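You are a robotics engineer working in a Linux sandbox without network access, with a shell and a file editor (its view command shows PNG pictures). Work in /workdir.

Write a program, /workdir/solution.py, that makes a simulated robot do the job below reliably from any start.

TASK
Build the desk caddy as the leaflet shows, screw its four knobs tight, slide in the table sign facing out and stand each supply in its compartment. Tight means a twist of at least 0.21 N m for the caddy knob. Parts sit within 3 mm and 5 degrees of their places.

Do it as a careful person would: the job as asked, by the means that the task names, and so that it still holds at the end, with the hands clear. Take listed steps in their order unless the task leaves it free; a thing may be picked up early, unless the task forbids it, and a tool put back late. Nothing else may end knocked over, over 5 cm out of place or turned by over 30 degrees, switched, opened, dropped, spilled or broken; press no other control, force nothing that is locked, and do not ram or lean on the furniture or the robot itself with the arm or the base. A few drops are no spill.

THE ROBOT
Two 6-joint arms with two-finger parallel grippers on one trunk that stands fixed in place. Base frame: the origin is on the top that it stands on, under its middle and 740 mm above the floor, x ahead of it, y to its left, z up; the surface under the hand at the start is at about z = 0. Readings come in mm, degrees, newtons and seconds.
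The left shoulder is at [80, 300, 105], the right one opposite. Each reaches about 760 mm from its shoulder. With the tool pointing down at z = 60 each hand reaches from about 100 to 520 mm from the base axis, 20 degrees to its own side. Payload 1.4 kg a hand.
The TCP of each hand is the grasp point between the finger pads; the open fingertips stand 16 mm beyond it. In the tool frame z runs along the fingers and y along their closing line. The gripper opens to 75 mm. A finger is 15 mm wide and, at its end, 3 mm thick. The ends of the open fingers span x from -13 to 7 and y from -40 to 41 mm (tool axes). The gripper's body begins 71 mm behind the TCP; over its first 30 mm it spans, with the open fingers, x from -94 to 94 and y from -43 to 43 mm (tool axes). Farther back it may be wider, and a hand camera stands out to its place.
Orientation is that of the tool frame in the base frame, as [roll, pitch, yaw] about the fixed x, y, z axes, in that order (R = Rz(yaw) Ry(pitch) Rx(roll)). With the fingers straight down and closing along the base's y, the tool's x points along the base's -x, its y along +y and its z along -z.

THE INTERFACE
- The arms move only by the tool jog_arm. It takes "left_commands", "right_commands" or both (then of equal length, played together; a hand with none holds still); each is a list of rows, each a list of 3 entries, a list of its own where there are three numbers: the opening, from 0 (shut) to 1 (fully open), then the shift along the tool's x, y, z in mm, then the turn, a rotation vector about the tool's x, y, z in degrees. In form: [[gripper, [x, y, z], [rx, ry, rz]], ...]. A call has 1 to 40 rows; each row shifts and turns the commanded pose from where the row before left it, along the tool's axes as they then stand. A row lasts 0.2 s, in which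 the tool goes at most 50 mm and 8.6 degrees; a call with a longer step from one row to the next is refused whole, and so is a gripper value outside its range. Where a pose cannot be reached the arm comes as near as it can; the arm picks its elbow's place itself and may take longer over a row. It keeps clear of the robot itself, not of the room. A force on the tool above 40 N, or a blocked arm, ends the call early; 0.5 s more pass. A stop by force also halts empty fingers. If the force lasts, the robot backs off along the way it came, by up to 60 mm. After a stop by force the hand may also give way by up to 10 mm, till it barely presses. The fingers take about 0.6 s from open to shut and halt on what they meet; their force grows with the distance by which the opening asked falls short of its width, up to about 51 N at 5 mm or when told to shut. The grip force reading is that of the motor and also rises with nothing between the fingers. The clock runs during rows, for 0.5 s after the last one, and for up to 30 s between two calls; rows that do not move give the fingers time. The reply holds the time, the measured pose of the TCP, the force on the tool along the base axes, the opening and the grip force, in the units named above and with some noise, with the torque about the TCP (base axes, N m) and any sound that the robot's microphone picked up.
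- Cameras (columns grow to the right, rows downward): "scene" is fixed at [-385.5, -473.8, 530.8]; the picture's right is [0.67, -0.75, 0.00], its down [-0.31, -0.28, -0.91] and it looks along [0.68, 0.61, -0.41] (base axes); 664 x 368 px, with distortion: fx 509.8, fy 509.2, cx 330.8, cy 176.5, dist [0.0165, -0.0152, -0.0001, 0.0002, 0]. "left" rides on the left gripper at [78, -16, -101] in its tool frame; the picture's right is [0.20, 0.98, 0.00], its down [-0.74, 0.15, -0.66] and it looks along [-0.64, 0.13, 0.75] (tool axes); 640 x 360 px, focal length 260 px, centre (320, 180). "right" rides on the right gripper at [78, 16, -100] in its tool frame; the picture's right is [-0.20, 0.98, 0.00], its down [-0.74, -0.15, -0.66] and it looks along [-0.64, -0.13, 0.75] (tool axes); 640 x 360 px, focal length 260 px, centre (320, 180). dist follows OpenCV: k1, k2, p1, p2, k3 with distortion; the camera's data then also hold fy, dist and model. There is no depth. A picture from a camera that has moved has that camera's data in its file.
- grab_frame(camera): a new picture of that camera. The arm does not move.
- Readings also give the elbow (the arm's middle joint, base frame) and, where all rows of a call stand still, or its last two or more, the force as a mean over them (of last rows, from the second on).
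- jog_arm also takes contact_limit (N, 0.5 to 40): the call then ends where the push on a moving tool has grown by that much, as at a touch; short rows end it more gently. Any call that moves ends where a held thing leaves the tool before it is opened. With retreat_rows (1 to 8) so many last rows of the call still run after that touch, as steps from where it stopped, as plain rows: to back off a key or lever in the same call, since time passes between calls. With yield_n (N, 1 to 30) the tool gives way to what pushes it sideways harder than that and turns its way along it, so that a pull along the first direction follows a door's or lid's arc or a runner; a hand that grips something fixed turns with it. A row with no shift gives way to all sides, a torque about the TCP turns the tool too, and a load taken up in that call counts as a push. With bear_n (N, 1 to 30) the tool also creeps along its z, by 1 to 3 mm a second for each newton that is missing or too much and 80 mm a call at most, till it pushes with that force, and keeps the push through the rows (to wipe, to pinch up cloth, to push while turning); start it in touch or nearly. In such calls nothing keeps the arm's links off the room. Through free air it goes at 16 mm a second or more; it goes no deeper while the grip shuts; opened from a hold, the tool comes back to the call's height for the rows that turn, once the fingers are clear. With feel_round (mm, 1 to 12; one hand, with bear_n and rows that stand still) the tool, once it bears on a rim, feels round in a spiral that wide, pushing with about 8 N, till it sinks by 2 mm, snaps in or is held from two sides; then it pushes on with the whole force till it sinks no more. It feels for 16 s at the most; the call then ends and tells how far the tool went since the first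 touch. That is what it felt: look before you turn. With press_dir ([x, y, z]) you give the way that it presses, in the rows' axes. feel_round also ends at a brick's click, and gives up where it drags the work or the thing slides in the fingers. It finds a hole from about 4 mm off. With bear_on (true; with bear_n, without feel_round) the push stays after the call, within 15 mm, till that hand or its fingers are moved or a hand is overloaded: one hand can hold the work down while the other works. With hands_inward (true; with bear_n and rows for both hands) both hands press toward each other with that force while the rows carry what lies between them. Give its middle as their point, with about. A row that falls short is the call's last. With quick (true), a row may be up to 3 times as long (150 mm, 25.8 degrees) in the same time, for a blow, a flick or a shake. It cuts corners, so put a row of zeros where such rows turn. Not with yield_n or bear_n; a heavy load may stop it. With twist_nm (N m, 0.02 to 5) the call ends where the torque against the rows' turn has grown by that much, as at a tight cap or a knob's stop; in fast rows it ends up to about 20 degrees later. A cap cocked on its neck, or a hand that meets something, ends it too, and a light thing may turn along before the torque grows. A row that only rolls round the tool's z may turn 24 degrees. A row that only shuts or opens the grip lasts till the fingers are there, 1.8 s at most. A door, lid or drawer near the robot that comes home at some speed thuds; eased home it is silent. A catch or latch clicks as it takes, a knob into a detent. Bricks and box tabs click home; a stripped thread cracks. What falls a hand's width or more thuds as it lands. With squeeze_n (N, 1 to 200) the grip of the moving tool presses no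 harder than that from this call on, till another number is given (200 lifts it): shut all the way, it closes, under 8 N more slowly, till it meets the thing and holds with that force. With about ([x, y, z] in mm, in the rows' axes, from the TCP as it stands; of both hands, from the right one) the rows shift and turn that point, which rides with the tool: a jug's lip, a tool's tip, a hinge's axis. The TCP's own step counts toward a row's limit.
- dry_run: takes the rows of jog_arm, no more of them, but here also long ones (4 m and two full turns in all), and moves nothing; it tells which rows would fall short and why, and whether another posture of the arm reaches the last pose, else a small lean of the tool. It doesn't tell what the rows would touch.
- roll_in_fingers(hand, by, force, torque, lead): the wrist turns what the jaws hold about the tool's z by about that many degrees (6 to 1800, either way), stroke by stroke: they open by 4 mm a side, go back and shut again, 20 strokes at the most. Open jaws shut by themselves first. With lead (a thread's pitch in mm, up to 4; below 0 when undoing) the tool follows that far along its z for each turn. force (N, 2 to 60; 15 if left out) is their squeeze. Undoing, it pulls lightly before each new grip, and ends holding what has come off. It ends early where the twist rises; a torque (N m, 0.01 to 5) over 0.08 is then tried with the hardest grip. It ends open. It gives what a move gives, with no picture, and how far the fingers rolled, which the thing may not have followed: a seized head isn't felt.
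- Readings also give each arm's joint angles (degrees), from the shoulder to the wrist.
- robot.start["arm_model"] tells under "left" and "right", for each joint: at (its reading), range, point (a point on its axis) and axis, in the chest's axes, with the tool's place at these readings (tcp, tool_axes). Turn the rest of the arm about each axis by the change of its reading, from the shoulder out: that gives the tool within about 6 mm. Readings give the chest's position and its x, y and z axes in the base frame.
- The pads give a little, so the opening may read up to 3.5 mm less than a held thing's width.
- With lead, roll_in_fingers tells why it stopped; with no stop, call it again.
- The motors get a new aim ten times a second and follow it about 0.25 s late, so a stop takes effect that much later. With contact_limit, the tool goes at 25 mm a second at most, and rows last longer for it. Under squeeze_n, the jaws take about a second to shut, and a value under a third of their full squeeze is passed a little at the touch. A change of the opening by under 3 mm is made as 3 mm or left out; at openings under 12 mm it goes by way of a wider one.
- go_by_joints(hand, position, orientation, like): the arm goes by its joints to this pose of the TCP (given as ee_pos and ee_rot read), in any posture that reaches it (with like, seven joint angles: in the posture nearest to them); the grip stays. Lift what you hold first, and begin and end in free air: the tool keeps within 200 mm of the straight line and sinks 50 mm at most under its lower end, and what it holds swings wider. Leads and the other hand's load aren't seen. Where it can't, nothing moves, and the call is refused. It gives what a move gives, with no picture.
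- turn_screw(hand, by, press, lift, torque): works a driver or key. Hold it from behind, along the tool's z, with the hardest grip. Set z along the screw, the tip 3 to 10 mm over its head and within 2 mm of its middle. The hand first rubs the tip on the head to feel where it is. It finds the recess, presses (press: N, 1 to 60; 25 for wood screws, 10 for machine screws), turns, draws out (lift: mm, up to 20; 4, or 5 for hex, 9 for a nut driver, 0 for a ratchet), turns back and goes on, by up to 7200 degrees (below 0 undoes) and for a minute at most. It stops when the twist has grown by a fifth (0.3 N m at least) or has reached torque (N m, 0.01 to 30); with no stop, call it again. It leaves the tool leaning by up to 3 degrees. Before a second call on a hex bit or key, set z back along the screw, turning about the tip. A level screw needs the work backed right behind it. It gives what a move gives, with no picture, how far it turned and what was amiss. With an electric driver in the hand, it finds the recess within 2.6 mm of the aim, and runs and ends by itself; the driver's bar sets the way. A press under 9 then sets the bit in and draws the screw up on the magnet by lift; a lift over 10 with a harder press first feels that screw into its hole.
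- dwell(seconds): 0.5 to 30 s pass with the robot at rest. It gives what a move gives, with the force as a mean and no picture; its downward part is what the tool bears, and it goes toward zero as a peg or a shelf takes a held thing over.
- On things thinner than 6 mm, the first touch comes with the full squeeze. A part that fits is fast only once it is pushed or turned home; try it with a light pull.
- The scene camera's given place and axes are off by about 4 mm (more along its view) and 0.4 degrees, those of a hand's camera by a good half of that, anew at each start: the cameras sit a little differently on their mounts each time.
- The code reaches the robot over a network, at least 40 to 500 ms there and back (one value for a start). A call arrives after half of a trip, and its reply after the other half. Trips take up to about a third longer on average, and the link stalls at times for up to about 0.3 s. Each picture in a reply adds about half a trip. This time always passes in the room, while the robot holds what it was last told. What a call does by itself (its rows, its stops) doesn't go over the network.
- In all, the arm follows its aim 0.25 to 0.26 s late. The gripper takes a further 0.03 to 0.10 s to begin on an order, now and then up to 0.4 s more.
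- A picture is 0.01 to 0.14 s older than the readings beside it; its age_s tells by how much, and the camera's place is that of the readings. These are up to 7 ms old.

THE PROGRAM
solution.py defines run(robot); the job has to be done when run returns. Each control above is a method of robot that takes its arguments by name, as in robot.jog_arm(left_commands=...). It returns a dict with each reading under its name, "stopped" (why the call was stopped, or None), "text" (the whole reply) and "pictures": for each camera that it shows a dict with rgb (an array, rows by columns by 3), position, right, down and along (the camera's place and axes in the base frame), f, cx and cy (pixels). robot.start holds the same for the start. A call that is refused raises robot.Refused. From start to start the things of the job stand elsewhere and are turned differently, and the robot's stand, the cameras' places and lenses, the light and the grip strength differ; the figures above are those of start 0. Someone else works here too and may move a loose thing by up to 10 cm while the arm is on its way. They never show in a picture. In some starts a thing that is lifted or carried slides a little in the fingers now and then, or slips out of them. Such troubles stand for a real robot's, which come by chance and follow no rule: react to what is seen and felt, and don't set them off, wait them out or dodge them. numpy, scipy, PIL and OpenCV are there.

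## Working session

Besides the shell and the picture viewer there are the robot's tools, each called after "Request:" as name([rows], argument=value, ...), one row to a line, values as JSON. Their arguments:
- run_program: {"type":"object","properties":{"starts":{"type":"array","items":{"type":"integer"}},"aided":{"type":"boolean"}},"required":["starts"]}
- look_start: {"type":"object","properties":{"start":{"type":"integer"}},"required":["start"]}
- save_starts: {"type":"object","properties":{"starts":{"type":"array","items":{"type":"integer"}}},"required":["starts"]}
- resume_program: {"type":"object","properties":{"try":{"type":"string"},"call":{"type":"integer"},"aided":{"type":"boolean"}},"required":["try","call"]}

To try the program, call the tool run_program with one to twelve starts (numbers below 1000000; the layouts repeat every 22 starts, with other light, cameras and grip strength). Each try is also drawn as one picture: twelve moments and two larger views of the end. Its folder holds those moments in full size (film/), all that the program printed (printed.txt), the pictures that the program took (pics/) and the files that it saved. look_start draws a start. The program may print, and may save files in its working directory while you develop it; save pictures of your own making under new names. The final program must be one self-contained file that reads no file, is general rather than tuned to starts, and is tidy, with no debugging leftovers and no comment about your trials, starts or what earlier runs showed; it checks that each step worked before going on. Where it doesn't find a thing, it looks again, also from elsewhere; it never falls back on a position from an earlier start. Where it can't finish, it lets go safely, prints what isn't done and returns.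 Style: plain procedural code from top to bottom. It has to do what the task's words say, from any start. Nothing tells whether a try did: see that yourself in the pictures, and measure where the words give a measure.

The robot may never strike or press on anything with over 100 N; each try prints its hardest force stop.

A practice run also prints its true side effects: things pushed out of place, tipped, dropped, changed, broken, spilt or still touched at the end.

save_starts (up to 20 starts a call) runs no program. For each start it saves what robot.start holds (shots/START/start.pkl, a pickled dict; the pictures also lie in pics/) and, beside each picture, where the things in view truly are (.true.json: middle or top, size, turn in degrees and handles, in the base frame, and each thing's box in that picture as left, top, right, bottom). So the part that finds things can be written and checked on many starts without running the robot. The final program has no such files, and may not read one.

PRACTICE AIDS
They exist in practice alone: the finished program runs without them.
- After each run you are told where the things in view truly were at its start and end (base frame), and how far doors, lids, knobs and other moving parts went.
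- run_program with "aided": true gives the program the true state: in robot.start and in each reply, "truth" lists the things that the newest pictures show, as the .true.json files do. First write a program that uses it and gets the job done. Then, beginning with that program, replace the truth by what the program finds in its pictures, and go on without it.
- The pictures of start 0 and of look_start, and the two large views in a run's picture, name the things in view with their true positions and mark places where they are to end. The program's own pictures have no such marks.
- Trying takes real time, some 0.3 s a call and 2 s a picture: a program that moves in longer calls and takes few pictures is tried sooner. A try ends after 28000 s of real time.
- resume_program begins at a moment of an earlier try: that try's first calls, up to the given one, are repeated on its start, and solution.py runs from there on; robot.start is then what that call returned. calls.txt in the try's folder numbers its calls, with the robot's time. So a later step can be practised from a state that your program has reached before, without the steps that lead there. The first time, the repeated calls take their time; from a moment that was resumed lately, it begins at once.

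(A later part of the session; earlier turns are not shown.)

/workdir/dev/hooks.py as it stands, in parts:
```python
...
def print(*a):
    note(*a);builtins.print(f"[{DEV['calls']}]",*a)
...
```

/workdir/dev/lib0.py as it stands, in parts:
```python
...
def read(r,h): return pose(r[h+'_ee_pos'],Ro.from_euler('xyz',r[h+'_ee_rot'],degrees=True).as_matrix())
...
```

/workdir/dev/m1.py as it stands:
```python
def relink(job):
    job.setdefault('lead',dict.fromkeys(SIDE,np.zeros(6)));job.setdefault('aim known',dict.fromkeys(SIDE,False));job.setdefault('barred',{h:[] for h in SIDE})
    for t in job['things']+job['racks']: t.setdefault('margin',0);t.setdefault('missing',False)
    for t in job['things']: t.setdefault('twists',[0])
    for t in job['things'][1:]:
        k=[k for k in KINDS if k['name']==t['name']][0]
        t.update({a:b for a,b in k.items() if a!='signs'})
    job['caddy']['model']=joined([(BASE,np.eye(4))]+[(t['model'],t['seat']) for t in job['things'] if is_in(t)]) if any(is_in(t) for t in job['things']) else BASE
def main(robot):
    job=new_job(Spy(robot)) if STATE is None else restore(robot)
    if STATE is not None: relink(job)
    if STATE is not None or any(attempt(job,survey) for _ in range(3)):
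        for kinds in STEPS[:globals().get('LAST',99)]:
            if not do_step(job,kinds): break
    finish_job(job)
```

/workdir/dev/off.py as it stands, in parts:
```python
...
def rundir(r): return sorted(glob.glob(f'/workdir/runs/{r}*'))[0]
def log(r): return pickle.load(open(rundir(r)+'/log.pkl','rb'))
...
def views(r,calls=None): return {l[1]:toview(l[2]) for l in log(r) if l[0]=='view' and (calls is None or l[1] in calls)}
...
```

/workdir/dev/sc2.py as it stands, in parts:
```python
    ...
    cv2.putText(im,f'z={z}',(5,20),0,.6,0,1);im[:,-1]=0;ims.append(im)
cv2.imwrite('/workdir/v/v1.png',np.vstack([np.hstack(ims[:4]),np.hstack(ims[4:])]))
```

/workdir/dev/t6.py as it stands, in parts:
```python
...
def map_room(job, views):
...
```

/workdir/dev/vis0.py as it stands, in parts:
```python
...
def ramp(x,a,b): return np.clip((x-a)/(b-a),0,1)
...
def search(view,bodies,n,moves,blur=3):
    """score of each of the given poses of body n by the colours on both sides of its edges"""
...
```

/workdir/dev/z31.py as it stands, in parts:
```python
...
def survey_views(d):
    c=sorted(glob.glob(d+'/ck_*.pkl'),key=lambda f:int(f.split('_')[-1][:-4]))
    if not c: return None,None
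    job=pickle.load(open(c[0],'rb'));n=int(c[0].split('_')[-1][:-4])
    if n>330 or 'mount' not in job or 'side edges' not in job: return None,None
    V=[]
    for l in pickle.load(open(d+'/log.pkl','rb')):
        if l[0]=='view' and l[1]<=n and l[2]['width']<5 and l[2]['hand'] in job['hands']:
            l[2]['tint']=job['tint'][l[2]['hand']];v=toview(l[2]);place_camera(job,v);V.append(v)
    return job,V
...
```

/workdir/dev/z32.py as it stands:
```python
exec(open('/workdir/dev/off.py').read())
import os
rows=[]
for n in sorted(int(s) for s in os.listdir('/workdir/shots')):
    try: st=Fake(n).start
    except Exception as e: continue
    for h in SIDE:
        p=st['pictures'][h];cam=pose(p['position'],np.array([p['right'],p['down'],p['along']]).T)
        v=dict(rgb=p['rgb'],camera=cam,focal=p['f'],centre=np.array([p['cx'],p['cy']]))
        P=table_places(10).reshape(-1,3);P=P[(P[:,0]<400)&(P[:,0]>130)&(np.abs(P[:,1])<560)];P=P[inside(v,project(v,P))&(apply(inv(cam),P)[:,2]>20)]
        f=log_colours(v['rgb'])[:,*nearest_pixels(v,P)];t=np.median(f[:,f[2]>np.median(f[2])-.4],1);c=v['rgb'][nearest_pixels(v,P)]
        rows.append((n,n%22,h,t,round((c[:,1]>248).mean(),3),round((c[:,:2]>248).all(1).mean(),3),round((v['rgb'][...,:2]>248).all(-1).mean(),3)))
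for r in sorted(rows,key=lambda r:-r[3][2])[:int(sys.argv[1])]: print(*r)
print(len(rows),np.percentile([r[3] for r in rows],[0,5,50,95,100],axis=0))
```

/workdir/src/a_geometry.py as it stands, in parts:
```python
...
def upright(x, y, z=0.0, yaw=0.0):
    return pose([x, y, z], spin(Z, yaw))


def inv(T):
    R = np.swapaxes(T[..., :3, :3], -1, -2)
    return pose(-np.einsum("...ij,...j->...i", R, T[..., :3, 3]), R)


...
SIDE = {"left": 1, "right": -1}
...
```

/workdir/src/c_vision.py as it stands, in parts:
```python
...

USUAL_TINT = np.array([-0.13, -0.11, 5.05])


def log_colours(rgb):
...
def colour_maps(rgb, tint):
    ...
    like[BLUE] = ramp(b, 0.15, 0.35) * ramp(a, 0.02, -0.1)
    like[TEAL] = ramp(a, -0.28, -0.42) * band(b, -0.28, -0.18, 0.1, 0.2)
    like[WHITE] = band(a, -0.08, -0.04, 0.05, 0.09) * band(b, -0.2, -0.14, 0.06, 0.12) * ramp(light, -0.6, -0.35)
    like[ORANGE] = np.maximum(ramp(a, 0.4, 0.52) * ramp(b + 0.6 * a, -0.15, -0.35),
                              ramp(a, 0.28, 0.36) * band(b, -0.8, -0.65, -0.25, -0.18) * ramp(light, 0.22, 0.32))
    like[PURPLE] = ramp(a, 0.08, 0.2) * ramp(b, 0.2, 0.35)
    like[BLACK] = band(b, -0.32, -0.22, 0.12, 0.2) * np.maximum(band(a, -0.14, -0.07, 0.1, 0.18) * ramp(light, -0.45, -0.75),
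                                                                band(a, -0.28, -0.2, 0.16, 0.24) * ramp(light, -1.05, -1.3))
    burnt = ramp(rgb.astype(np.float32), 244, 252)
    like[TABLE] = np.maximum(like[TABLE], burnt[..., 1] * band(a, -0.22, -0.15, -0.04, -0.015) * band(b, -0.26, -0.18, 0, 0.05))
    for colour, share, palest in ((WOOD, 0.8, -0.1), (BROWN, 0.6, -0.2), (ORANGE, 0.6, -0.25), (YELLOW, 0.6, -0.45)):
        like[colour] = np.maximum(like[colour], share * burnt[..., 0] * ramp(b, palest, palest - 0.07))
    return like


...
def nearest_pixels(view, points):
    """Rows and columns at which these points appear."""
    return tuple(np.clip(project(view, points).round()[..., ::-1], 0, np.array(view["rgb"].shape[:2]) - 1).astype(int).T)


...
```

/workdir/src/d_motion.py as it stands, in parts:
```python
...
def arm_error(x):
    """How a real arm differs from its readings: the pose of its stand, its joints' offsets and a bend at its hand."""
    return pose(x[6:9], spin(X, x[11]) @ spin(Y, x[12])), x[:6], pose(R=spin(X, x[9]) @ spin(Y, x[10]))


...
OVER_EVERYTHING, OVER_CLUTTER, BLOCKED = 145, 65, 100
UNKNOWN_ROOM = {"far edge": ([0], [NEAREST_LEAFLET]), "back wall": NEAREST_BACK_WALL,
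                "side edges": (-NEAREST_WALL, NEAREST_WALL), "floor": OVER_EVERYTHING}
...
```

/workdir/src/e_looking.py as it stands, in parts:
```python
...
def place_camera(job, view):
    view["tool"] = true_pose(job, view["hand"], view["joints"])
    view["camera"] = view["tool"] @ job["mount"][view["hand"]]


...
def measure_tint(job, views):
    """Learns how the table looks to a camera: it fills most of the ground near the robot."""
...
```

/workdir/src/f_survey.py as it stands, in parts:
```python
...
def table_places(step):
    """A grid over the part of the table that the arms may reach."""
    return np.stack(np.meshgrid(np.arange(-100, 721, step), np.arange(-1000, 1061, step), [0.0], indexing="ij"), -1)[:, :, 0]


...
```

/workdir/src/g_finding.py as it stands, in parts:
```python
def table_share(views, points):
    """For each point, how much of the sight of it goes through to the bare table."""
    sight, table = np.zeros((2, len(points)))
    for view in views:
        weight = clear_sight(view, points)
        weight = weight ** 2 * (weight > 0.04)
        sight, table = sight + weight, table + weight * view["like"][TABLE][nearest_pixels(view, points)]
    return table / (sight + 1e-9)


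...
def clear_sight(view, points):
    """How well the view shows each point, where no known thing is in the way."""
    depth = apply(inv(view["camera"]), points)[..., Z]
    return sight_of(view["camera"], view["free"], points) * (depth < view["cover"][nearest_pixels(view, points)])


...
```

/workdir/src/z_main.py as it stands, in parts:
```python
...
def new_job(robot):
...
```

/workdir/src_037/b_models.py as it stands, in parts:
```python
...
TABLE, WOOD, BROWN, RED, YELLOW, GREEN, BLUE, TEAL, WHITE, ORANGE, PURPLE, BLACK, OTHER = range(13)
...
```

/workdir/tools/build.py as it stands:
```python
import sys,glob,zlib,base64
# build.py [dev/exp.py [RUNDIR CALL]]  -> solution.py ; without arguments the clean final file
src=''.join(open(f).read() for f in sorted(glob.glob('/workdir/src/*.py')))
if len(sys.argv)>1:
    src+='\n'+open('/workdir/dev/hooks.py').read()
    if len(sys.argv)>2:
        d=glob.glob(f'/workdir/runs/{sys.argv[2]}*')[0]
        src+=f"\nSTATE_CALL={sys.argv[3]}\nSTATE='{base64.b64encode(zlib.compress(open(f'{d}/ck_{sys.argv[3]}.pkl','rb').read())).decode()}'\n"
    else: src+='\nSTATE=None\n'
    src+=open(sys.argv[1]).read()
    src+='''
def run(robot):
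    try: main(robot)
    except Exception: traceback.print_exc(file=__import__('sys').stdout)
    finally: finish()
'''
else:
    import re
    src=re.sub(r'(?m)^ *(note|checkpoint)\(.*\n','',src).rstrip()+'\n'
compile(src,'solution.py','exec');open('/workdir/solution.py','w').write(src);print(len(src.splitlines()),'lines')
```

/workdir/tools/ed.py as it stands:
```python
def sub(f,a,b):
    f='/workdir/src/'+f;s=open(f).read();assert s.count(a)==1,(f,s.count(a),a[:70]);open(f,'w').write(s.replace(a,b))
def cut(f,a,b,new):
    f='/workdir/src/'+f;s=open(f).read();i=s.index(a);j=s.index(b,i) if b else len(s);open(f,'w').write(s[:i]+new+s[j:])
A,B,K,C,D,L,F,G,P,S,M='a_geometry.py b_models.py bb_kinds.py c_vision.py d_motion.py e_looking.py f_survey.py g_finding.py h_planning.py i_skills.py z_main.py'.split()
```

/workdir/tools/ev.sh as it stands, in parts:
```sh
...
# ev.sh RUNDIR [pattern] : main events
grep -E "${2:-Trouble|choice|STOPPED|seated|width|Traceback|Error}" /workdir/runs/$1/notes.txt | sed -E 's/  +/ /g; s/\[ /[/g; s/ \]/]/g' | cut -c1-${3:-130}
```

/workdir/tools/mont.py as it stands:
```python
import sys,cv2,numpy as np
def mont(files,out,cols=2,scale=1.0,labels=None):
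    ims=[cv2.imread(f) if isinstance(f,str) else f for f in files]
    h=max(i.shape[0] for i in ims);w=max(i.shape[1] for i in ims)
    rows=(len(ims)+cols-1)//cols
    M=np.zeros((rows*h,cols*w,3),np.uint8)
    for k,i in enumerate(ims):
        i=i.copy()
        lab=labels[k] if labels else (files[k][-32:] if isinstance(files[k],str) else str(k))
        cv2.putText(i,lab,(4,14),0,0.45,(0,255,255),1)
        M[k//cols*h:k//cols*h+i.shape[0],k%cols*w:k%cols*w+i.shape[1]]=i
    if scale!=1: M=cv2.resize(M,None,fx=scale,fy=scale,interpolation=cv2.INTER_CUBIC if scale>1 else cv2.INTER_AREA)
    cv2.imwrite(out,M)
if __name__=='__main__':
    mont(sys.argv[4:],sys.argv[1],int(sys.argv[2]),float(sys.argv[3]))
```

```bash
cd /workdir && python3 - <<'E'
exec(open('/workdir/tools/ed.py').read())
sub(G,'''    """For each point, how much of the sight of it goes through to the bare table."""
    sight, table = np.zeros((2, len(points)))
    for view in views:
        weight = clear_sight(view, points)
        weight = weight ** 2 * (weight > 0.04)
        sight, table = sight + weight, table + weight * view["like"][TABLE][nearest_pixels(view, points)]
''','''    """For each point, how much of the sight of it goes through to the bare table; pixels whose red is burnt out tell nothing."""
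    sight, table = np.zeros((2, len(points)))
    for view in views:
        weight, pixels = clear_sight(view, points), nearest_pixels(view, points)
        weight = weight ** 2 * (weight > 0.04) * (view["rgb"][..., 0][pixels] < BURNT)
        sight, table = sight + weight, table + weight * view["like"][TABLE][pixels]
''')
sub(C,'''USUAL_TINT = np.array([-0.13, -0.11, 5.05])
''','''USUAL_TINT = np.array([-0.13, -0.11, 5.05])
BURNT = 244
''')
sub(C,"ramp(rgb.astype(np.float32), 244, 252)","ramp(rgb.astype(np.float32), BURNT, BURNT + 8)")
E
grep -n "244\|252\|table_share" src/*.py
cat > dev/z30.py <<'E'
exec(open('/workdir/dev/off.py').read())
import re
def note(*a): pass
ims=[]
for r,lo,hi in (('060_start535',0,119),('060_start535',120,235),('060_start535',236,351),('060_start557',0,125)):
    LOG=log(r)
    class R: start=LOG[0][1]
    job=new_job(R)
    line=[l for l in open(rundir(r)+'/notes.txt').read().replace('\n ',' ').split('\n') if 'errors' in l and int(l[1:].split()[0])<=hi][-1]
    x=np.array(re.search(r'errors \[(.*)\]',line).group(1).split(),float)
    job['error']=dict(left=arm_error(np.r_[x[:11], x[22:24]]), right=arm_error(x[11:24]))
    V=[v for c,v in views(r,range(lo,hi)).items() if v['width']<5]
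    for h in SIDE:
        v=[v for v in V if v['hand']==h][-1];job['mount'][h]=inv(v['tool'])@v['camera']
    for v in V: place_camera(job,v);v['raw']=v['rgb']
    job['caddy'].update(pose=upright(260,-130,0,-90),state='loose');job.update(UNKNOWN_ROOM)
    for gain in ([1,1,1],[1.15,1.1,1.1],[1.05,1.15,1.2]):
        for v in V: v['rgb']=np.clip(v['raw']*np.array(gain),0,255).astype(np.uint8)
        for h in SIDE: measure_tint(job,[v for v in V if v['hand']==h])
        for BURNT in (999,244):
            map_room(job,V);print(r,lo,gain,BURNT,np.array(job['side edges']),job['back wall'],np.interp([-800,-500,-300,-200,-100,0,100,200,300],*job['far edge']),len(job['clutter'].data))
            if lo==0 and r[-1]=='5':
                P=table_places(10);s=table_share(V,P.reshape(-1,3)).reshape(P.shape[:2]);ims.append(cv2.resize((s[::-1,::-1]*255).astype(np.uint8),None,fx=3,fy=3,interpolation=cv2.INTER_NEAREST))
cv2.imwrite('v/v1.png',np.vstack([np.hstack(ims[i:i+2]) for i in (0,2,4)]))
E
python3 dev/z30.py
```

```text
src/a_geometry.py:105:UPPER_ARM, FOREARM, FOREARM_BEND, WRIST_LINK, WRIST_MOTOR, SHOULDER_OUT = 264.0, 252.24, 13.76, 74.0, 62.0, 20.0
src/c_vision.py:4:BURNT = 244
src/g_finding.py:1:def table_share(views, points):
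src/g_finding.py:17:    share = table_share(views, places.reshape(-1, 3)).reshape(len(x), len(y))
060_start535 0 [1, 1, 1] 999 [-1000.  1060.] 690.0 [455. 715. 715. 475. 455. 445. 445. 715. 715.] 2105
060_start535 0 [1, 1, 1] 244 [-1000.   640.] 690.0 [455. 715. 715. 475. 455. 445. 435. 485. 715.] 1248
060_start535 0 [1.15, 1.1, 1.1] 999 [-1000.   850.] 690.0 [455. 715. 715. 715. 485. 465. 465. 715. 715.] 1668
060_start535 0 [1.15, 1.1, 1.1] 244 [-1000.   640.] 690.0 [455. 715. 715. 475. 465. 445. 445. 485. 715.] 1254
060_start535 0 [1.05, 1.15, 1.2] 999 [-1000.   640.] 690.0 [455. 715. 715. 475. 455. 445. 435. 485. 715.] 1256
060_start535 0 [1.05, 1.15, 1.2] 244 [-1000.   640.] 690.0 [455. 715. 715. 475. 465. 445. 435. 485. 715.] 1254
060_start535 120 [1, 1, 1] 999 [-1000.   790.] 700.0 [465. 715. 715. 515. 515. 455. 445. 715. 715.] 1821
060_start535 120 [1, 1, 1] 244 [-1000.   630.] 700.0 [465. 715. 715. 475. 465. 455. 445. 475. 715.] 1257
060_start535 120 [1.15, 1.1, 1.1] 999 [-1000.   630.] 700.0 [505. 715. 715. 505. 505. 495. 715. 715. 715.] 1499
060_start535 120 [1.15, 1.1, 1.1] 244 [-1000.   630.] 700.0 [465. 715. 715. 475. 465. 455. 445. 475. 715.] 1236
060_start535 120 [1.05, 1.15, 1.2] 999 [-1000.   630.] 700.0 [465. 715. 715. 475. 465. 455. 445. 475. 715.] 1268
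060_start535 120 [1.05, 1.15, 1.2] 244 [-1000.   630.] 700.0 [465. 715. 715. 475. 465. 455. 445. 475. 715.] 1251
060_start535 236 [1, 1, 1] 999 [-1000.  1060.] 690.0 [465. 715. 715. 475. 475. 465. 445. 715. 715.] 1871
060_start535 236 [1, 1, 1] 244 [-1000.   640.] 700.0 [465. 715. 715. 475. 465. 445. 445. 515. 715.] 1253
060_start535 236 [1.15, 1.1, 1.1] 999 [-1000.   700.] 700.0 [465. 715. 715. 505. 485. 485. 505. 715. 715.] 1580
060_start535 236 [1.15, 1.1, 1.1] 244 [-1000.   640.] 700.0 [465. 715. 715. 475. 465. 445. 445. 515. 715.] 1217
060_start535 236 [1.05, 1.15, 1.2] 999 [-1000.   640.] 700.0 [465. 715. 715. 475. 465. 445. 445. 515. 715.] 1268
060_start535 236 [1.05, 1.15, 1.2] 244 [-1000.   640.] 700.0 [465. 715. 715. 475. 465. 445. 445. 515. 715.] 1262
060_start557 0 [1, 1, 1] 999 [-1000.   640.] 700.0 [465. 715. 715. 475. 465. 445. 445. 495. 715.] 1293
060_start557 0 [1, 1, 1] 244 [-1000.   640.] 700.0 [465. 715. 715. 475. 465. 445. 445. 495. 715.] 1280
060_start557 0 [1.15, 1.1, 1.1] 999 [-1000.   640.] 700.0 [465. 715. 715. 475. 465. 445. 445. 495. 715.] 1250
060_start557 0 [1.15, 1.1, 1.1] 244 [-1000.   640.] 700.0 [465. 715. 715. 475. 465. 445. 445. 495. 715.] 1264
060_start557 0 [1.05, 1.15, 1.2] 999 [-1000.   640.] 700.0 [465. 715. 715. 475. 465. 445. 445. 495. 715.] 1299
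060_start557 0 [1.05, 1.15, 1.2] 244 [-1000.   640.] 700.0 [465. 715. 715. 475. 465. 445. 445. 495. 715.] 1278
```

View /workdir/v/v1.png

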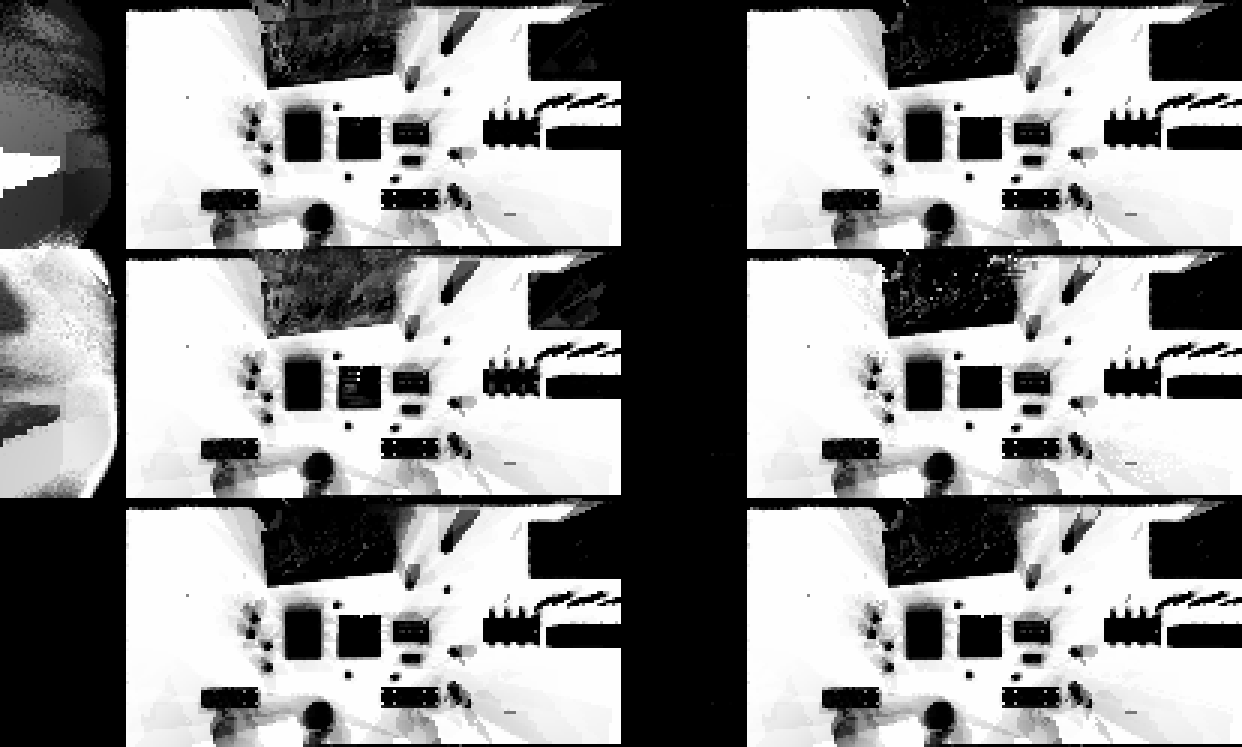

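```bash
cd /workdir && cat >> dev/z32.py <<'E'
for k,sg in ((2,1),(0,1),(0,-1),(1,1),(1,-1)):
    print('--',k,sg)
    for r in sorted(rows,key=lambda r:sg*r[3][k])[:4]: print(*r[:4])
E
python3 dev/z32.py 0; python3 tools/build.py dev/m1.py; rm -f runs/060_start557/log.pkl.bak
```

```text
194 [[-0.22 -0.21  4.65]
 [-0.17 -0.19  4.79]
 [-0.11 -0.13  4.99]
 [-0.07 -0.06  5.18]
 [ 0.01 -0.02  5.29]]
-- 2 1
283 19 left [-0.09 -0.15  4.65]
1022 10 left [-0.07 -0.19  4.7 ]
1013 1 right [-0.17 -0.1   4.7 ]
1005 15 left [-0.15 -0.16  4.71]
-- 0 1
1039 5 left [-0.22 -0.05  5.06]
1018 6 right [-0.19 -0.02  5.07]
282 18 left [-0.19 -0.04  5.08]
1013 1 left [-0.18 -0.09  4.74]
-- 0 -1
15 15 right [ 0.01 -0.18  4.84]
1023 11 left [-0.02 -0.21  4.87]
1041 7 right [-0.03 -0.15  5.05]
3 3 left [-0.03 -0.21  5.05]
-- 1 1
1023 11 left [-0.02 -0.21  4.87]
3 3 left [-0.03 -0.21  5.05]
281 17 left [-0.09 -0.21  4.88]
1025 13 left [-0.1 -0.2  4.8]
-- 1 -1
1018 6 right [-0.19 -0.02  5.07]
5 5 right [-0.15 -0.03  4.98]
282 18 right [-0.18 -0.03  4.9 ]
282 18 left [-0.19 -0.04  5.08]
2541 lines
```

Request:
run_program(starts=[535,1057,1022,1039,1018,1023,1041])

```text
start 535: the program ran to its end; ended at 3096 s after 1719 calls; force stops 0; side effects: none; picture: runs/064_start535/film.png
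truly, at the start (base frame, mm): caddy base middle [260.0, -130.0, 40.0], turned -90.0 degrees; corner post middle [161.0, 170.0, 33.0], turned -154.0 degrees; corner post middle [232.0, 173.0, 33.0], turned -30.0 degrees; corner post middle [322.0, 215.0, 33.0], turned 123.0 degrees; corner post middle [270.0, 229.0, 33.0], turned -178.0 degrees; red caddy wall middle [203.0, 55.0, 36.0], turned -90.0 degrees; yellow caddy wall middle [294.0, 55.0, 36.0], turned -90.0 degrees; green caddy wall middle [338.0, 55.0, 36.0], turned -90.0 degrees; blue caddy wall middle [250.0, 55.0, 36.0], turned -90.0 degrees; lower divider middle [255.0, -305.0, 35.0], turned -90.0 degrees; upper divider middle [295.0, -305.0, 35.0], turned -90.0 degrees; table sign middle [190.0, -305.0, 30.0], turned -90.0 degrees; crayon tube middle [560.0, -423.0, 51.0], turned -29.0 degrees; glue stick middle [428.0, -300.0, 55.0], turned 145.0 degrees; glue bottle middle [96.0, -442.0, 65.0], turned 94.0 degrees; pencil tube middle [207.0, -447.0, 56.0], turned -55.0 degrees
truly, at the end (base frame, mm): caddy base middle [199.0, -90.0, 40.0], turned -80.0 degrees; corner post middle [262.0, -134.0, 40.0], turned 100.0 degrees; corner post middle [137.0, -46.0, 40.0], turned -81.0 degrees; corner post middle [155.0, -153.0, 40.0], turned 10.0 degrees; corner post middle [243.0, -28.0, 40.0], turned -170.0 degrees; red caddy wall middle [145.0, -99.0, 41.0], turned -80.0 degrees; yellow caddy wall middle [208.0, -141.0, 41.0], turned 10.0 degrees; green caddy wall middle [250.0, -81.0, 41.0], turned 100.0 degrees; blue caddy wall middle [190.0, -39.0, 41.0], turned -170.0 degrees; lower divider middle [199.0, -90.0, 40.0], turned -81.0 degrees; upper divider middle [199.0, -90.0, 40.0], turned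 10.0 degrees; table sign middle [141.0, -100.0, 63.0], turned -80.0 degrees; crayon tube middle [167.0, -70.0, 61.0], turned 85.0 degrees; glue stick middle [177.0, -121.0, 65.0], turned -129.0 degrees; glue bottle middle [228.0, -112.0, 75.0], turned -43.0 degrees; pencil tube middle [226.0, -63.0, 66.0], turned -60.0 degrees
[712] Trouble: the lower divider does not go in
[819] Trouble: the lower divider does not go in
[834] Trouble: the lower divider does not go back into its rack
[848] Trouble: the lower divider does not go back into its rack
[861] Trouble: the lower divider does not go back into its rack
[1073] Trouble: the knob is not where it was
[1338] Trouble: the hand does not settle over the knob
[1339] Trouble: a pose is out of reach
[1719] The caddy is built and filled.

start 1057: the program ran to its end; ended at 2100 s after 1194 calls; force stops 0; side effects: none; picture: runs/064_start1057/film.png
truly, at the start (base frame, mm): caddy base middle [253.0, -191.0, 40.0], turned -105.0 degrees; corner post middle [141.0, 173.0, 33.0], turned 91.0 degrees; corner post middle [245.0, 131.0, 33.0], turned 111.0 degrees; corner post middle [347.0, -75.0, 33.0], turned 108.0 degrees; red caddy wall middle [203.0, 5.0, 36.0], turned -90.0 degrees; yellow caddy wall middle [294.0, 5.0, 36.0], turned -90.0 degrees; green caddy wall middle [338.0, 5.0, 36.0], turned -90.0 degrees; blue caddy wall middle [250.0, 5.0, 36.0], turned -90.0 degrees; lower divider middle [255.0, -355.0, 35.0], turned -90.0 degrees; upper divider middle [295.0, -355.0, 35.0], turned -90.0 degrees; table sign middle [190.0, -355.0, 30.0], turned -90.0 degrees; crayon tube middle [168.0, -454.0, 51.0], turned 129.0 degrees; glue stick middle [374.0, -379.0, 55.0], turned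 -103.0 degrees; glue bottle middle [100.0, -418.0, 65.0], turned -37.0 degrees; pencil tube middle [456.0, -368.0, 56.0], turned 81.0 degrees; caddy knob middle [320.0, 104.0, 7.0], turned 9.0 degrees
truly, at the end (base frame, mm): caddy base middle [243.0, -141.0, 40.0], turned 86.0 degrees; corner post middle [293.0, -198.0, 40.0], turned 86.0 degrees; corner post middle [300.0, -90.0, 40.0], turned 177.0 degrees; corner post middle [185.0, -191.0, 40.0], turned -4.0 degrees; corner post middle [192.0, -83.0, 40.0], turned -94.0 degrees; red caddy wall middle [298.0, -145.0, 41.0], turned 86.0 degrees; yellow caddy wall middle [245.0, -89.0, 41.0], turned 176.0 degrees; green caddy wall middle [191.0, -137.0, 41.0], turned -93.0 degrees; blue caddy wall middle [240.0, -193.0, 41.0], turned -4.0 degrees; lower divider middle [243.0, -141.0, 40.0], turned -93.0 degrees; upper divider middle [243.0, -141.0, 40.0], turned -4.0 degrees; table sign middle [301.0, -145.0, 63.0], turned 86.0 degrees; crayon tube middle [264.0, -169.0, 61.0], turned -144.0 degrees; glue stick middle [269.0, -120.0, 65.0], turned -32.0 degrees; glue bottle middle [218.0, -115.0, 75.0], turned -144.0 degrees; pencil tube middle [211.0, -163.0, 66.0], turned 122.0 degrees
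[1194] The caddy is built and filled.

start 1022: the program ran to its end; ended at 2641 s after 1703 calls; force stops 0; side effects: caddy knob is still touched; picture: runs/064_start1022/film.png
truly, at the start (base frame, mm): caddy base middle [166.0, -82.0, 40.0], turned 144.0 degrees; corner post middle [329.0, 264.0, 33.0], turned 173.0 degrees; corner post middle [99.0, 65.0, 33.0], turned -140.0 degrees; corner post middle [222.0, 236.0, 33.0], turned 40.0 degrees; red caddy wall middle [203.0, 105.0, 36.0], turned -90.0 degrees; yellow caddy wall middle [294.0, 105.0, 36.0], turned -90.0 degrees; green caddy wall middle [338.0, 105.0, 36.0], turned -90.0 degrees; blue caddy wall middle [250.0, 105.0, 36.0], turned -90.0 degrees; lower divider middle [255.0, -255.0, 35.0], turned -90.0 degrees; upper divider middle [295.0, -255.0, 35.0], turned -90.0 degrees; table sign middle [190.0, -255.0, 30.0], turned -90.0 degrees; crayon tube middle [292.0, -374.0, 51.0], turned 62.0 degrees; glue stick middle [404.0, -188.0, 55.0], turned 132.0 degrees; glue bottle middle [515.0, -407.0, 65.0], turned 150.0 degrees; pencil tube middle [417.0, -341.0, 56.0], turned -163.0 degrees; caddy knob middle [336.0, -130.0, 7.0], turned 4.0 degrees
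truly, at the end (base frame, mm): caddy base middle [178.0, -88.0, 40.0], turned 172.0 degrees; corner post middle [117.0, -133.0, 40.0], turned -8.0 degrees; corner post middle [240.0, -42.0, 40.0], turned 171.0 degrees; corner post middle [133.0, -26.0, 40.0], turned -99.0 degrees; corner post middle [224.0, -150.0, 40.0], turned 82.0 degrees; red caddy wall middle [186.0, -33.0, 41.0], turned 172.0 degrees; yellow caddy wall middle [127.0, -81.0, 41.0], turned -99.0 degrees; green caddy wall middle [171.0, -140.0, 41.0], turned -8.0 degrees; blue caddy wall middle [230.0, -95.0, 41.0], turned 81.0 degrees; lower divider middle [178.0, -88.0, 40.0], turned 172.0 degrees; upper divider middle [178.0, -87.0, 40.0], turned -99.0 degrees; table sign middle [190.0, -255.0, 30.0], turned -90.0 degrees; crayon tube middle [292.0, -374.0, 51.0], turned 62.0 degrees; glue stick middle [404.0, -188.0, 55.0], turned 132.0 degrees; glue bottle middle [515.0, -407.0, 65.0], turned 150.0 degrees; pencil tube middle [417.0, -341.0, 56.0], turned -163.0 degrees
job)
    ~~~~~~~~~~^^^^^
  File "solution.py", line 2465, in finish_job
    attempt(job, put_away, hand)
    ~~~~~~~^^^^^^^^^^^^^^^^^^^^^
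  File "solution.py", line 2387, in attempt
    action(job, *arguments)
    ~~~~~~^^^^^^^^^^^^^^^^^
  File "solution.py", line 2455, in put_away
    set_down(job, hand, spots[strain(job, hand, np.stack([tools, raised(tools, 50)], 1), 50).argmin()])
    ~~~~~~~~^^^^^^^^^^^^^^^^^^^^^^^^^^^^^^^^^^^^^^^^^^^^^^^^^^^^^^^^^^^^^^^^^^^^^^^^^^^^^^^^^^^^^^^^^^^
  File "solution.py", line 2071, in set_down
    travel(job, hand, joints_to_reach(job, hand, raised(spot, 40) @ inv(thing["grip"])))
    ~~~~~~^^^^^^^^^^^^^^^^^^^^^^^^^^^^^^^^^^^^^^^^^^^^^^^^^^^^^^^^^^^^^^^^^^^^^^^^^^^^^^
  File "solution.py", line 941, in travel
    if not travel_if_free(job, hand, q):
           ~~~~~~~~~~~~~~^^^^^^^^^^^^^^
  File "solution.py", line 929, in travel_if_free
    for stops in free_ways(job, hand, job["aim"][hand], q):
                 ~~~~~~~~~^^^^^^^^^^^^^^^^^^^^^^^^^^^^^^^^
  File "solution.py", line 914, in free_ways
    ways.append((risk_of(job, hand, stops), stops))
                 ~~~~~~~^^^^^^^^^^^^^^^^^^
  File "solution.py", line 880, in risk_of
    fine = np.vstack([stops[0], path_through(hand, stops, 15, 5)])
                                ~~~~~~~~~~~~^^^^^^^^^^^^^^^^^^^^
  File "solution.py", line 872, in path_through
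    return np.vstack([joint_path(hand, a, b, *steps) for a, b in zip(stops, stops[1:])])
                      ~~~~~~~~~~^^^^^^^^^^^^^^^^^^^^
  File "solution.py", line 837, in joint_path
    steps = offset(fine[:-1], fine[1:]) * 12
            ~~~~~~^^^^^^^^^^^^^^^^^^^^^
  File "solution.py", line 84, in offset
    return np.concatenate([D[..., :3, 3], Rotation.from_matrix(D[..., :3, :3]).as_rotvec(degrees=True)], -1)
                                          ~~~~~~~~~~~~~~~~~~~~^^^^^^^^^^^^^^^^
  File "scipy/spatial/transform/_rotation.pyx", line 1159, in scipy.spatial.transform._rotation.Rotation.from_matrix
    u, s, vh = gufunc(a, signature=signature)
               ~~~~~~^^^^^^^^^^^^^^^^^^^^^^^^
    raise LinAlgError("SVD did not converge")
numpy.linalg.LinAlgError: SVD did not converge

start 1039: the program ran to its end; ended at 1903 s after 1224 calls; force stops 0; side effects: none; picture: runs/064_start1039/film.png
truly, at the start (base frame, mm): caddy base middle [262.0, 4.0, 40.0], turned -78.0 degrees; corner post middle [252.0, 331.0, 33.0], turned -177.0 degrees; corner post middle [448.0, 265.0, 33.0], turned -175.0 degrees; corner post middle [145.0, 286.0, 33.0], turned 81.0 degrees; red caddy wall middle [203.0, 205.0, 36.0], turned -90.0 degrees; yellow caddy wall middle [294.0, 205.0, 36.0], turned -90.0 degrees; green caddy wall middle [338.0, 205.0, 36.0], turned -90.0 degrees; blue caddy wall middle [250.0, 205.0, 36.0], turned -90.0 degrees; lower divider middle [255.0, -155.0, 35.0], turned -90.0 degrees; upper divider middle [295.0, -155.0, 35.0], turned -90.0 degrees; table sign middle [190.0, -155.0, 30.0], turned -90.0 degrees; crayon tube middle [255.0, -287.0, 51.0], turned 101.0 degrees; glue stick middle [364.0, -273.0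, 55.0], turned -36.0 degrees; glue bottle middle [356.0, -170.0, 65.0], turned 73.0 degrees; pencil tube middle [122.0, -174.0, 56.0], turned -145.0 degrees; caddy knob middle [384.0, 32.0, 7.0], turned -163.0 degrees
truly, at the end (base frame, mm): caddy base middle [270.0, 72.0, 40.0], turned -96.0 degrees; corner post middle [222.0, 132.0, 40.0], turned -96.0 degrees; corner post middle [330.0, 120.0, 40.0], turned 174.0 degrees; corner post middle [318.0, 12.0, 40.0], turned 84.0 degrees; corner post middle [210.0, 24.0, 40.0], turned -6.0 degrees; red caddy wall middle [215.0, 77.0, 41.0], turned -96.0 degrees; yellow caddy wall middle [264.0, 20.0, 41.0], turned -6.0 degrees; green caddy wall middle [322.0, 67.0, 41.0], turned 84.0 degrees; blue caddy wall middle [276.0, 124.0, 41.0], turned 174.0 degrees; lower divider middle [270.0, 72.0, 40.0], turned -96.0 degrees; upper divider middle [270.0, 72.0, 40.0], turned 174.0 degrees; table sign middle [212.0, 78.0, 63.0], turned -96.0 degrees; crayon tube middle [248.0, 98.0, 61.0], turned 34.0 degrees; glue stick middle [241.0, 46.0, 65.0], turned -27.0 degrees; glue bottle middle [292.0, 43.0, 75.0], turned 113.0 degrees; pencil tube middle [296.0, 94.0, 66.0], turned -92.0 degrees
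[1224] The caddy is built and filled.

start 1018: the program ran to its end; ended at 2327 s after 1186 calls; force stops 0; side effects: none; picture: runs/064_start1018/film.png
truly, at the start (base frame, mm): caddy base middle [273.0, 127.0, 40.0], turned 75.0 degrees; corner post middle [119.0, 144.0, 33.0], turned 130.0 degrees; corner post middle [139.0, 406.0, 33.0], turned -176.0 degrees; corner post middle [330.0, 424.0, 33.0], turned -85.0 degrees; corner post middle [58.0, 481.0, 33.0], turned 84.0 degrees; red caddy wall middle [203.0, 305.0, 36.0], turned -90.0 degrees; yellow caddy wall middle [294.0, 305.0, 36.0], turned -90.0 degrees; green caddy wall middle [338.0, 305.0, 36.0], turned -90.0 degrees; blue caddy wall middle [250.0, 305.0, 36.0], turned -90.0 degrees; lower divider middle [255.0, -55.0, 35.0], turned -90.0 degrees; upper divider middle [295.0, -55.0, 35.0], turned -90.0 degrees; table sign middle [190.0, -55.0, 30.0], turned -90.0 degrees; crayon tube middle [320.0, -214.0, 51.0], turned 122.0 degrees; glue stick middle [80.0, -67.0, 55.0], turned -179.0 degrees; glue bottle middle [428.0, -239.0, 65.0], turned -59.0 degrees; pencil tube middle [216.0, -121.0, 56.0], turned 67.0 degrees
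truly, at the end (base frame, mm): caddy base middle [264.0, 105.0, 40.0], turned 172.0 degrees; corner post middle [325.0, 151.0, 40.0], turned 172.0 degrees; corner post middle [218.0, 166.0, 40.0], turned -98.0 degrees; corner post middle [202.0, 59.0, 40.0], turned -8.0 degrees; corner post middle [309.0, 44.0, 40.0], turned 82.0 degrees; red caddy wall middle [271.0, 159.0, 41.0], turned 172.0 degrees; yellow caddy wall middle [212.0, 113.0, 41.0], turned -98.0 degrees; green caddy wall middle [256.0, 54.0, 41.0], turned -8.0 degrees; blue caddy wall middle [315.0, 98.0, 41.0], turned 82.0 degrees; lower divider middle [264.0, 105.0, 40.0], turned -8.0 degrees; upper divider middle [263.0, 105.0, 40.0], turned 82.0 degrees; table sign middle [272.0, 163.0, 63.0], turned 172.0 degrees; crayon tube middle [294.0, 124.0, 61.0], turned -81.0 degrees; glue stick middle [240.0, 135.0, 65.0], turned -142.0 degrees; glue bottle middle [234.0, 83.0, 75.0], turned -52.0 degrees; pencil tube middle [282.0, 77.0, 66.0], turned 74.0 degrees
[1186] The caddy is built and filled.

start 1023: the program ran to its end; ended at 2019 s after 1170 calls; force stops 0; side effects: none; picture: runs/064_start1023/film.png
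truly, at the start (base frame, mm): caddy base middle [212.0, 226.0, 40.0], turned -73.0 degrees; corner post middle [238.0, 492.0, 33.0], turned 158.0 degrees; corner post middle [311.0, 548.0, 33.0], turned -31.0 degrees; corner post middle [65.0, 493.0, 33.0], turned 49.0 degrees; corner post middle [105.0, 542.0, 33.0], turned -94.0 degrees; red caddy wall middle [203.0, 405.0, 36.0], turned -90.0 degrees; yellow caddy wall middle [294.0, 405.0, 36.0], turned -90.0 degrees; green caddy wall middle [338.0, 405.0, 36.0], turned -90.0 degrees; blue caddy wall middle [250.0, 405.0, 36.0], turned -90.0 degrees; lower divider middle [255.0, 45.0, 35.0], turned -90.0 degrees; upper divider middle [295.0, 45.0, 35.0], turned -90.0 degrees; table sign middle [190.0, 45.0, 30.0], turned -90.0 degrees; crayon tube middle [137.0, -161.0, 51.0], turned -63.0 degrees; glue bottle middle [120.0, 9.0, 65.0], turned -151.0 degrees; pencil tube middle [119.0, -59.0, 56.0], turned -108.0 degrees; caddy knob middle [313.0, -133.0, 7.0], turned 80.0 degrees
truly, at the end (base frame, mm): caddy base middle [259.0, 232.0, 40.0], turned -75.0 degrees; corner post middle [326.0, 193.0, 40.0], turned 15.0 degrees; corner post middle [298.0, 298.0, 40.0], turned -165.0 degrees; red caddy wall middle [203.0, 405.0, 36.0], turned -90.0 degrees; yellow caddy wall middle [290.0, 406.0, 36.0], turned 91.0 degrees; green caddy wall middle [310.0, 245.0, 41.0], turned 105.0 degrees; blue caddy wall middle [246.0, 282.0, 41.0], turned -165.0 degrees; lower divider middle [255.0, 45.0, 35.0], turned -90.0 degrees; upper divider middle [295.0, 45.0, 35.0], turned -90.0 degrees; crayon tube middle [137.0, -161.0, 51.0], turned -63.0 degrees; glue stick middle [312.0, -77.0, 55.0], turned -57.0 degrees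; glue bottle middle [120.0, 9.0, 65.0], turned -151.0 degrees; pencil tube middle [119.0, -59.0, 56.0], turned -108.0 degrees; caddy knob middle [143.0, 472.0, 7.0], turned -110.0 degrees; caddy knob middle [313.0, -133.0, 7.0], turned 80.0 degrees; caddy knob middle [413.0, -123.0, 7.0], turned 153.0 degrees
[505] Trouble: the yellow wall does not go in
[582] Trouble: the yellow wall does not go in
[695] Trouble: the yellow wall does not go in
[760] Trouble: the yellow wall does not go in
[870] Trouble: the yellow wall does not go in
[981] Trouble: the yellow wall does not go in
[1044] Trouble: the yellow wall does not go in
[1122] Trouble: the yellow wall does not go in
[1136] Trouble: the yellow wall does not go back into its rack
[1150] Trouble: the yellow wall does not go back into its rack
[1170] Not done: glue bottle, crayon tube, glue stick, pencil tube, red wall, yellow wall, upper divider, lower divider, table sign, knob, knob, knob, knob

start 1041: the program ran to its end; ended at 2531 s after 1577 calls; force stops 0; side effects: none; picture: runs/064_start1041/film.png
truly, at the start (base frame, mm): caddy base middle [260.0, -130.0, 40.0], turned -90.0 degrees; corner post middle [161.0, 170.0, 33.0], turned -154.0 degrees; corner post middle [232.0, 173.0, 33.0], turned -30.0 degrees; red caddy wall middle [203.0, 55.0, 36.0], turned -90.0 degrees; yellow caddy wall middle [294.0, 55.0, 36.0], turned -90.0 degrees; green caddy wall middle [338.0, 55.0, 36.0], turned -90.0 degrees; blue caddy wall middle [250.0, 55.0, 36.0], turned -90.0 degrees; lower divider middle [255.0, -305.0, 35.0], turned -90.0 degrees; upper divider middle [295.0, -305.0, 35.0], turned -90.0 degrees; table sign middle [190.0, -305.0, 30.0], turned -90.0 degrees; crayon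 tube middle [560.0, -423.0, 51.0], turned -29.0 degrees; glue stick middle [428.0, -300.0, 55.0], turned 145.0 degrees; glue bottle middle [96.0, -442.0, 65.0], turned 94.0 degrees; pencil tube middle [207.0, -447.0, 56.0], turned -55.0 degrees; caddy knob middle [131.0, -94.0, 7.0], turned -129.0 degrees; caddy knob middle [414.0, -422.0, 7.0], turned -118.0 degrees
truly, at the end (base frame, mm): caddy base middle [141.0, -127.0, 40.0], turned -108.0 degrees; corner post middle [175.0, -196.0, 40.0], turned 72.0 degrees; corner post middle [107.0, -59.0, 40.0], turned -109.0 degrees; corner post middle [209.0, -93.0, 40.0], turned 162.0 degrees; red caddy wall middle [89.0, -110.0, 41.0], turned -109.0 degrees; yellow caddy wall middle [124.0, -177.0, 41.0], turned -19.0 degrees; green caddy wall middle [190.0, -144.0, 41.0], turned 72.0 degrees; blue caddy wall middle [157.0, -78.0, 41.0], turned 162.0 degrees; lower divider middle [141.0, -128.0, 40.0], turned -109.0 degrees; upper divider middle [141.0, -127.0, 40.0], turned -19.0 degrees; table sign middle [85.0, -109.0, 63.0], turned -109.0 degrees; crayon tube middle [124.0, -92.0, 61.0], turned 72.0 degrees; glue stick middle [108.0, -145.0, 65.0], turned -158.0 degrees; glue bottle middle [155.0, -160.0, 75.0], turned -104.0 degrees; pencil tube middle [178.0, -110.0, 66.0], turned -134.0 degrees; caddy knob middle [107.0, -59.0, 80.0], turned -54.0 degrees
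[850] Trouble: the knob is not where it was
[879] Trouble: the knob is not where it was
[1309] Trouble: a pose is out of reach
[1577] The caddy is built and filled.
```

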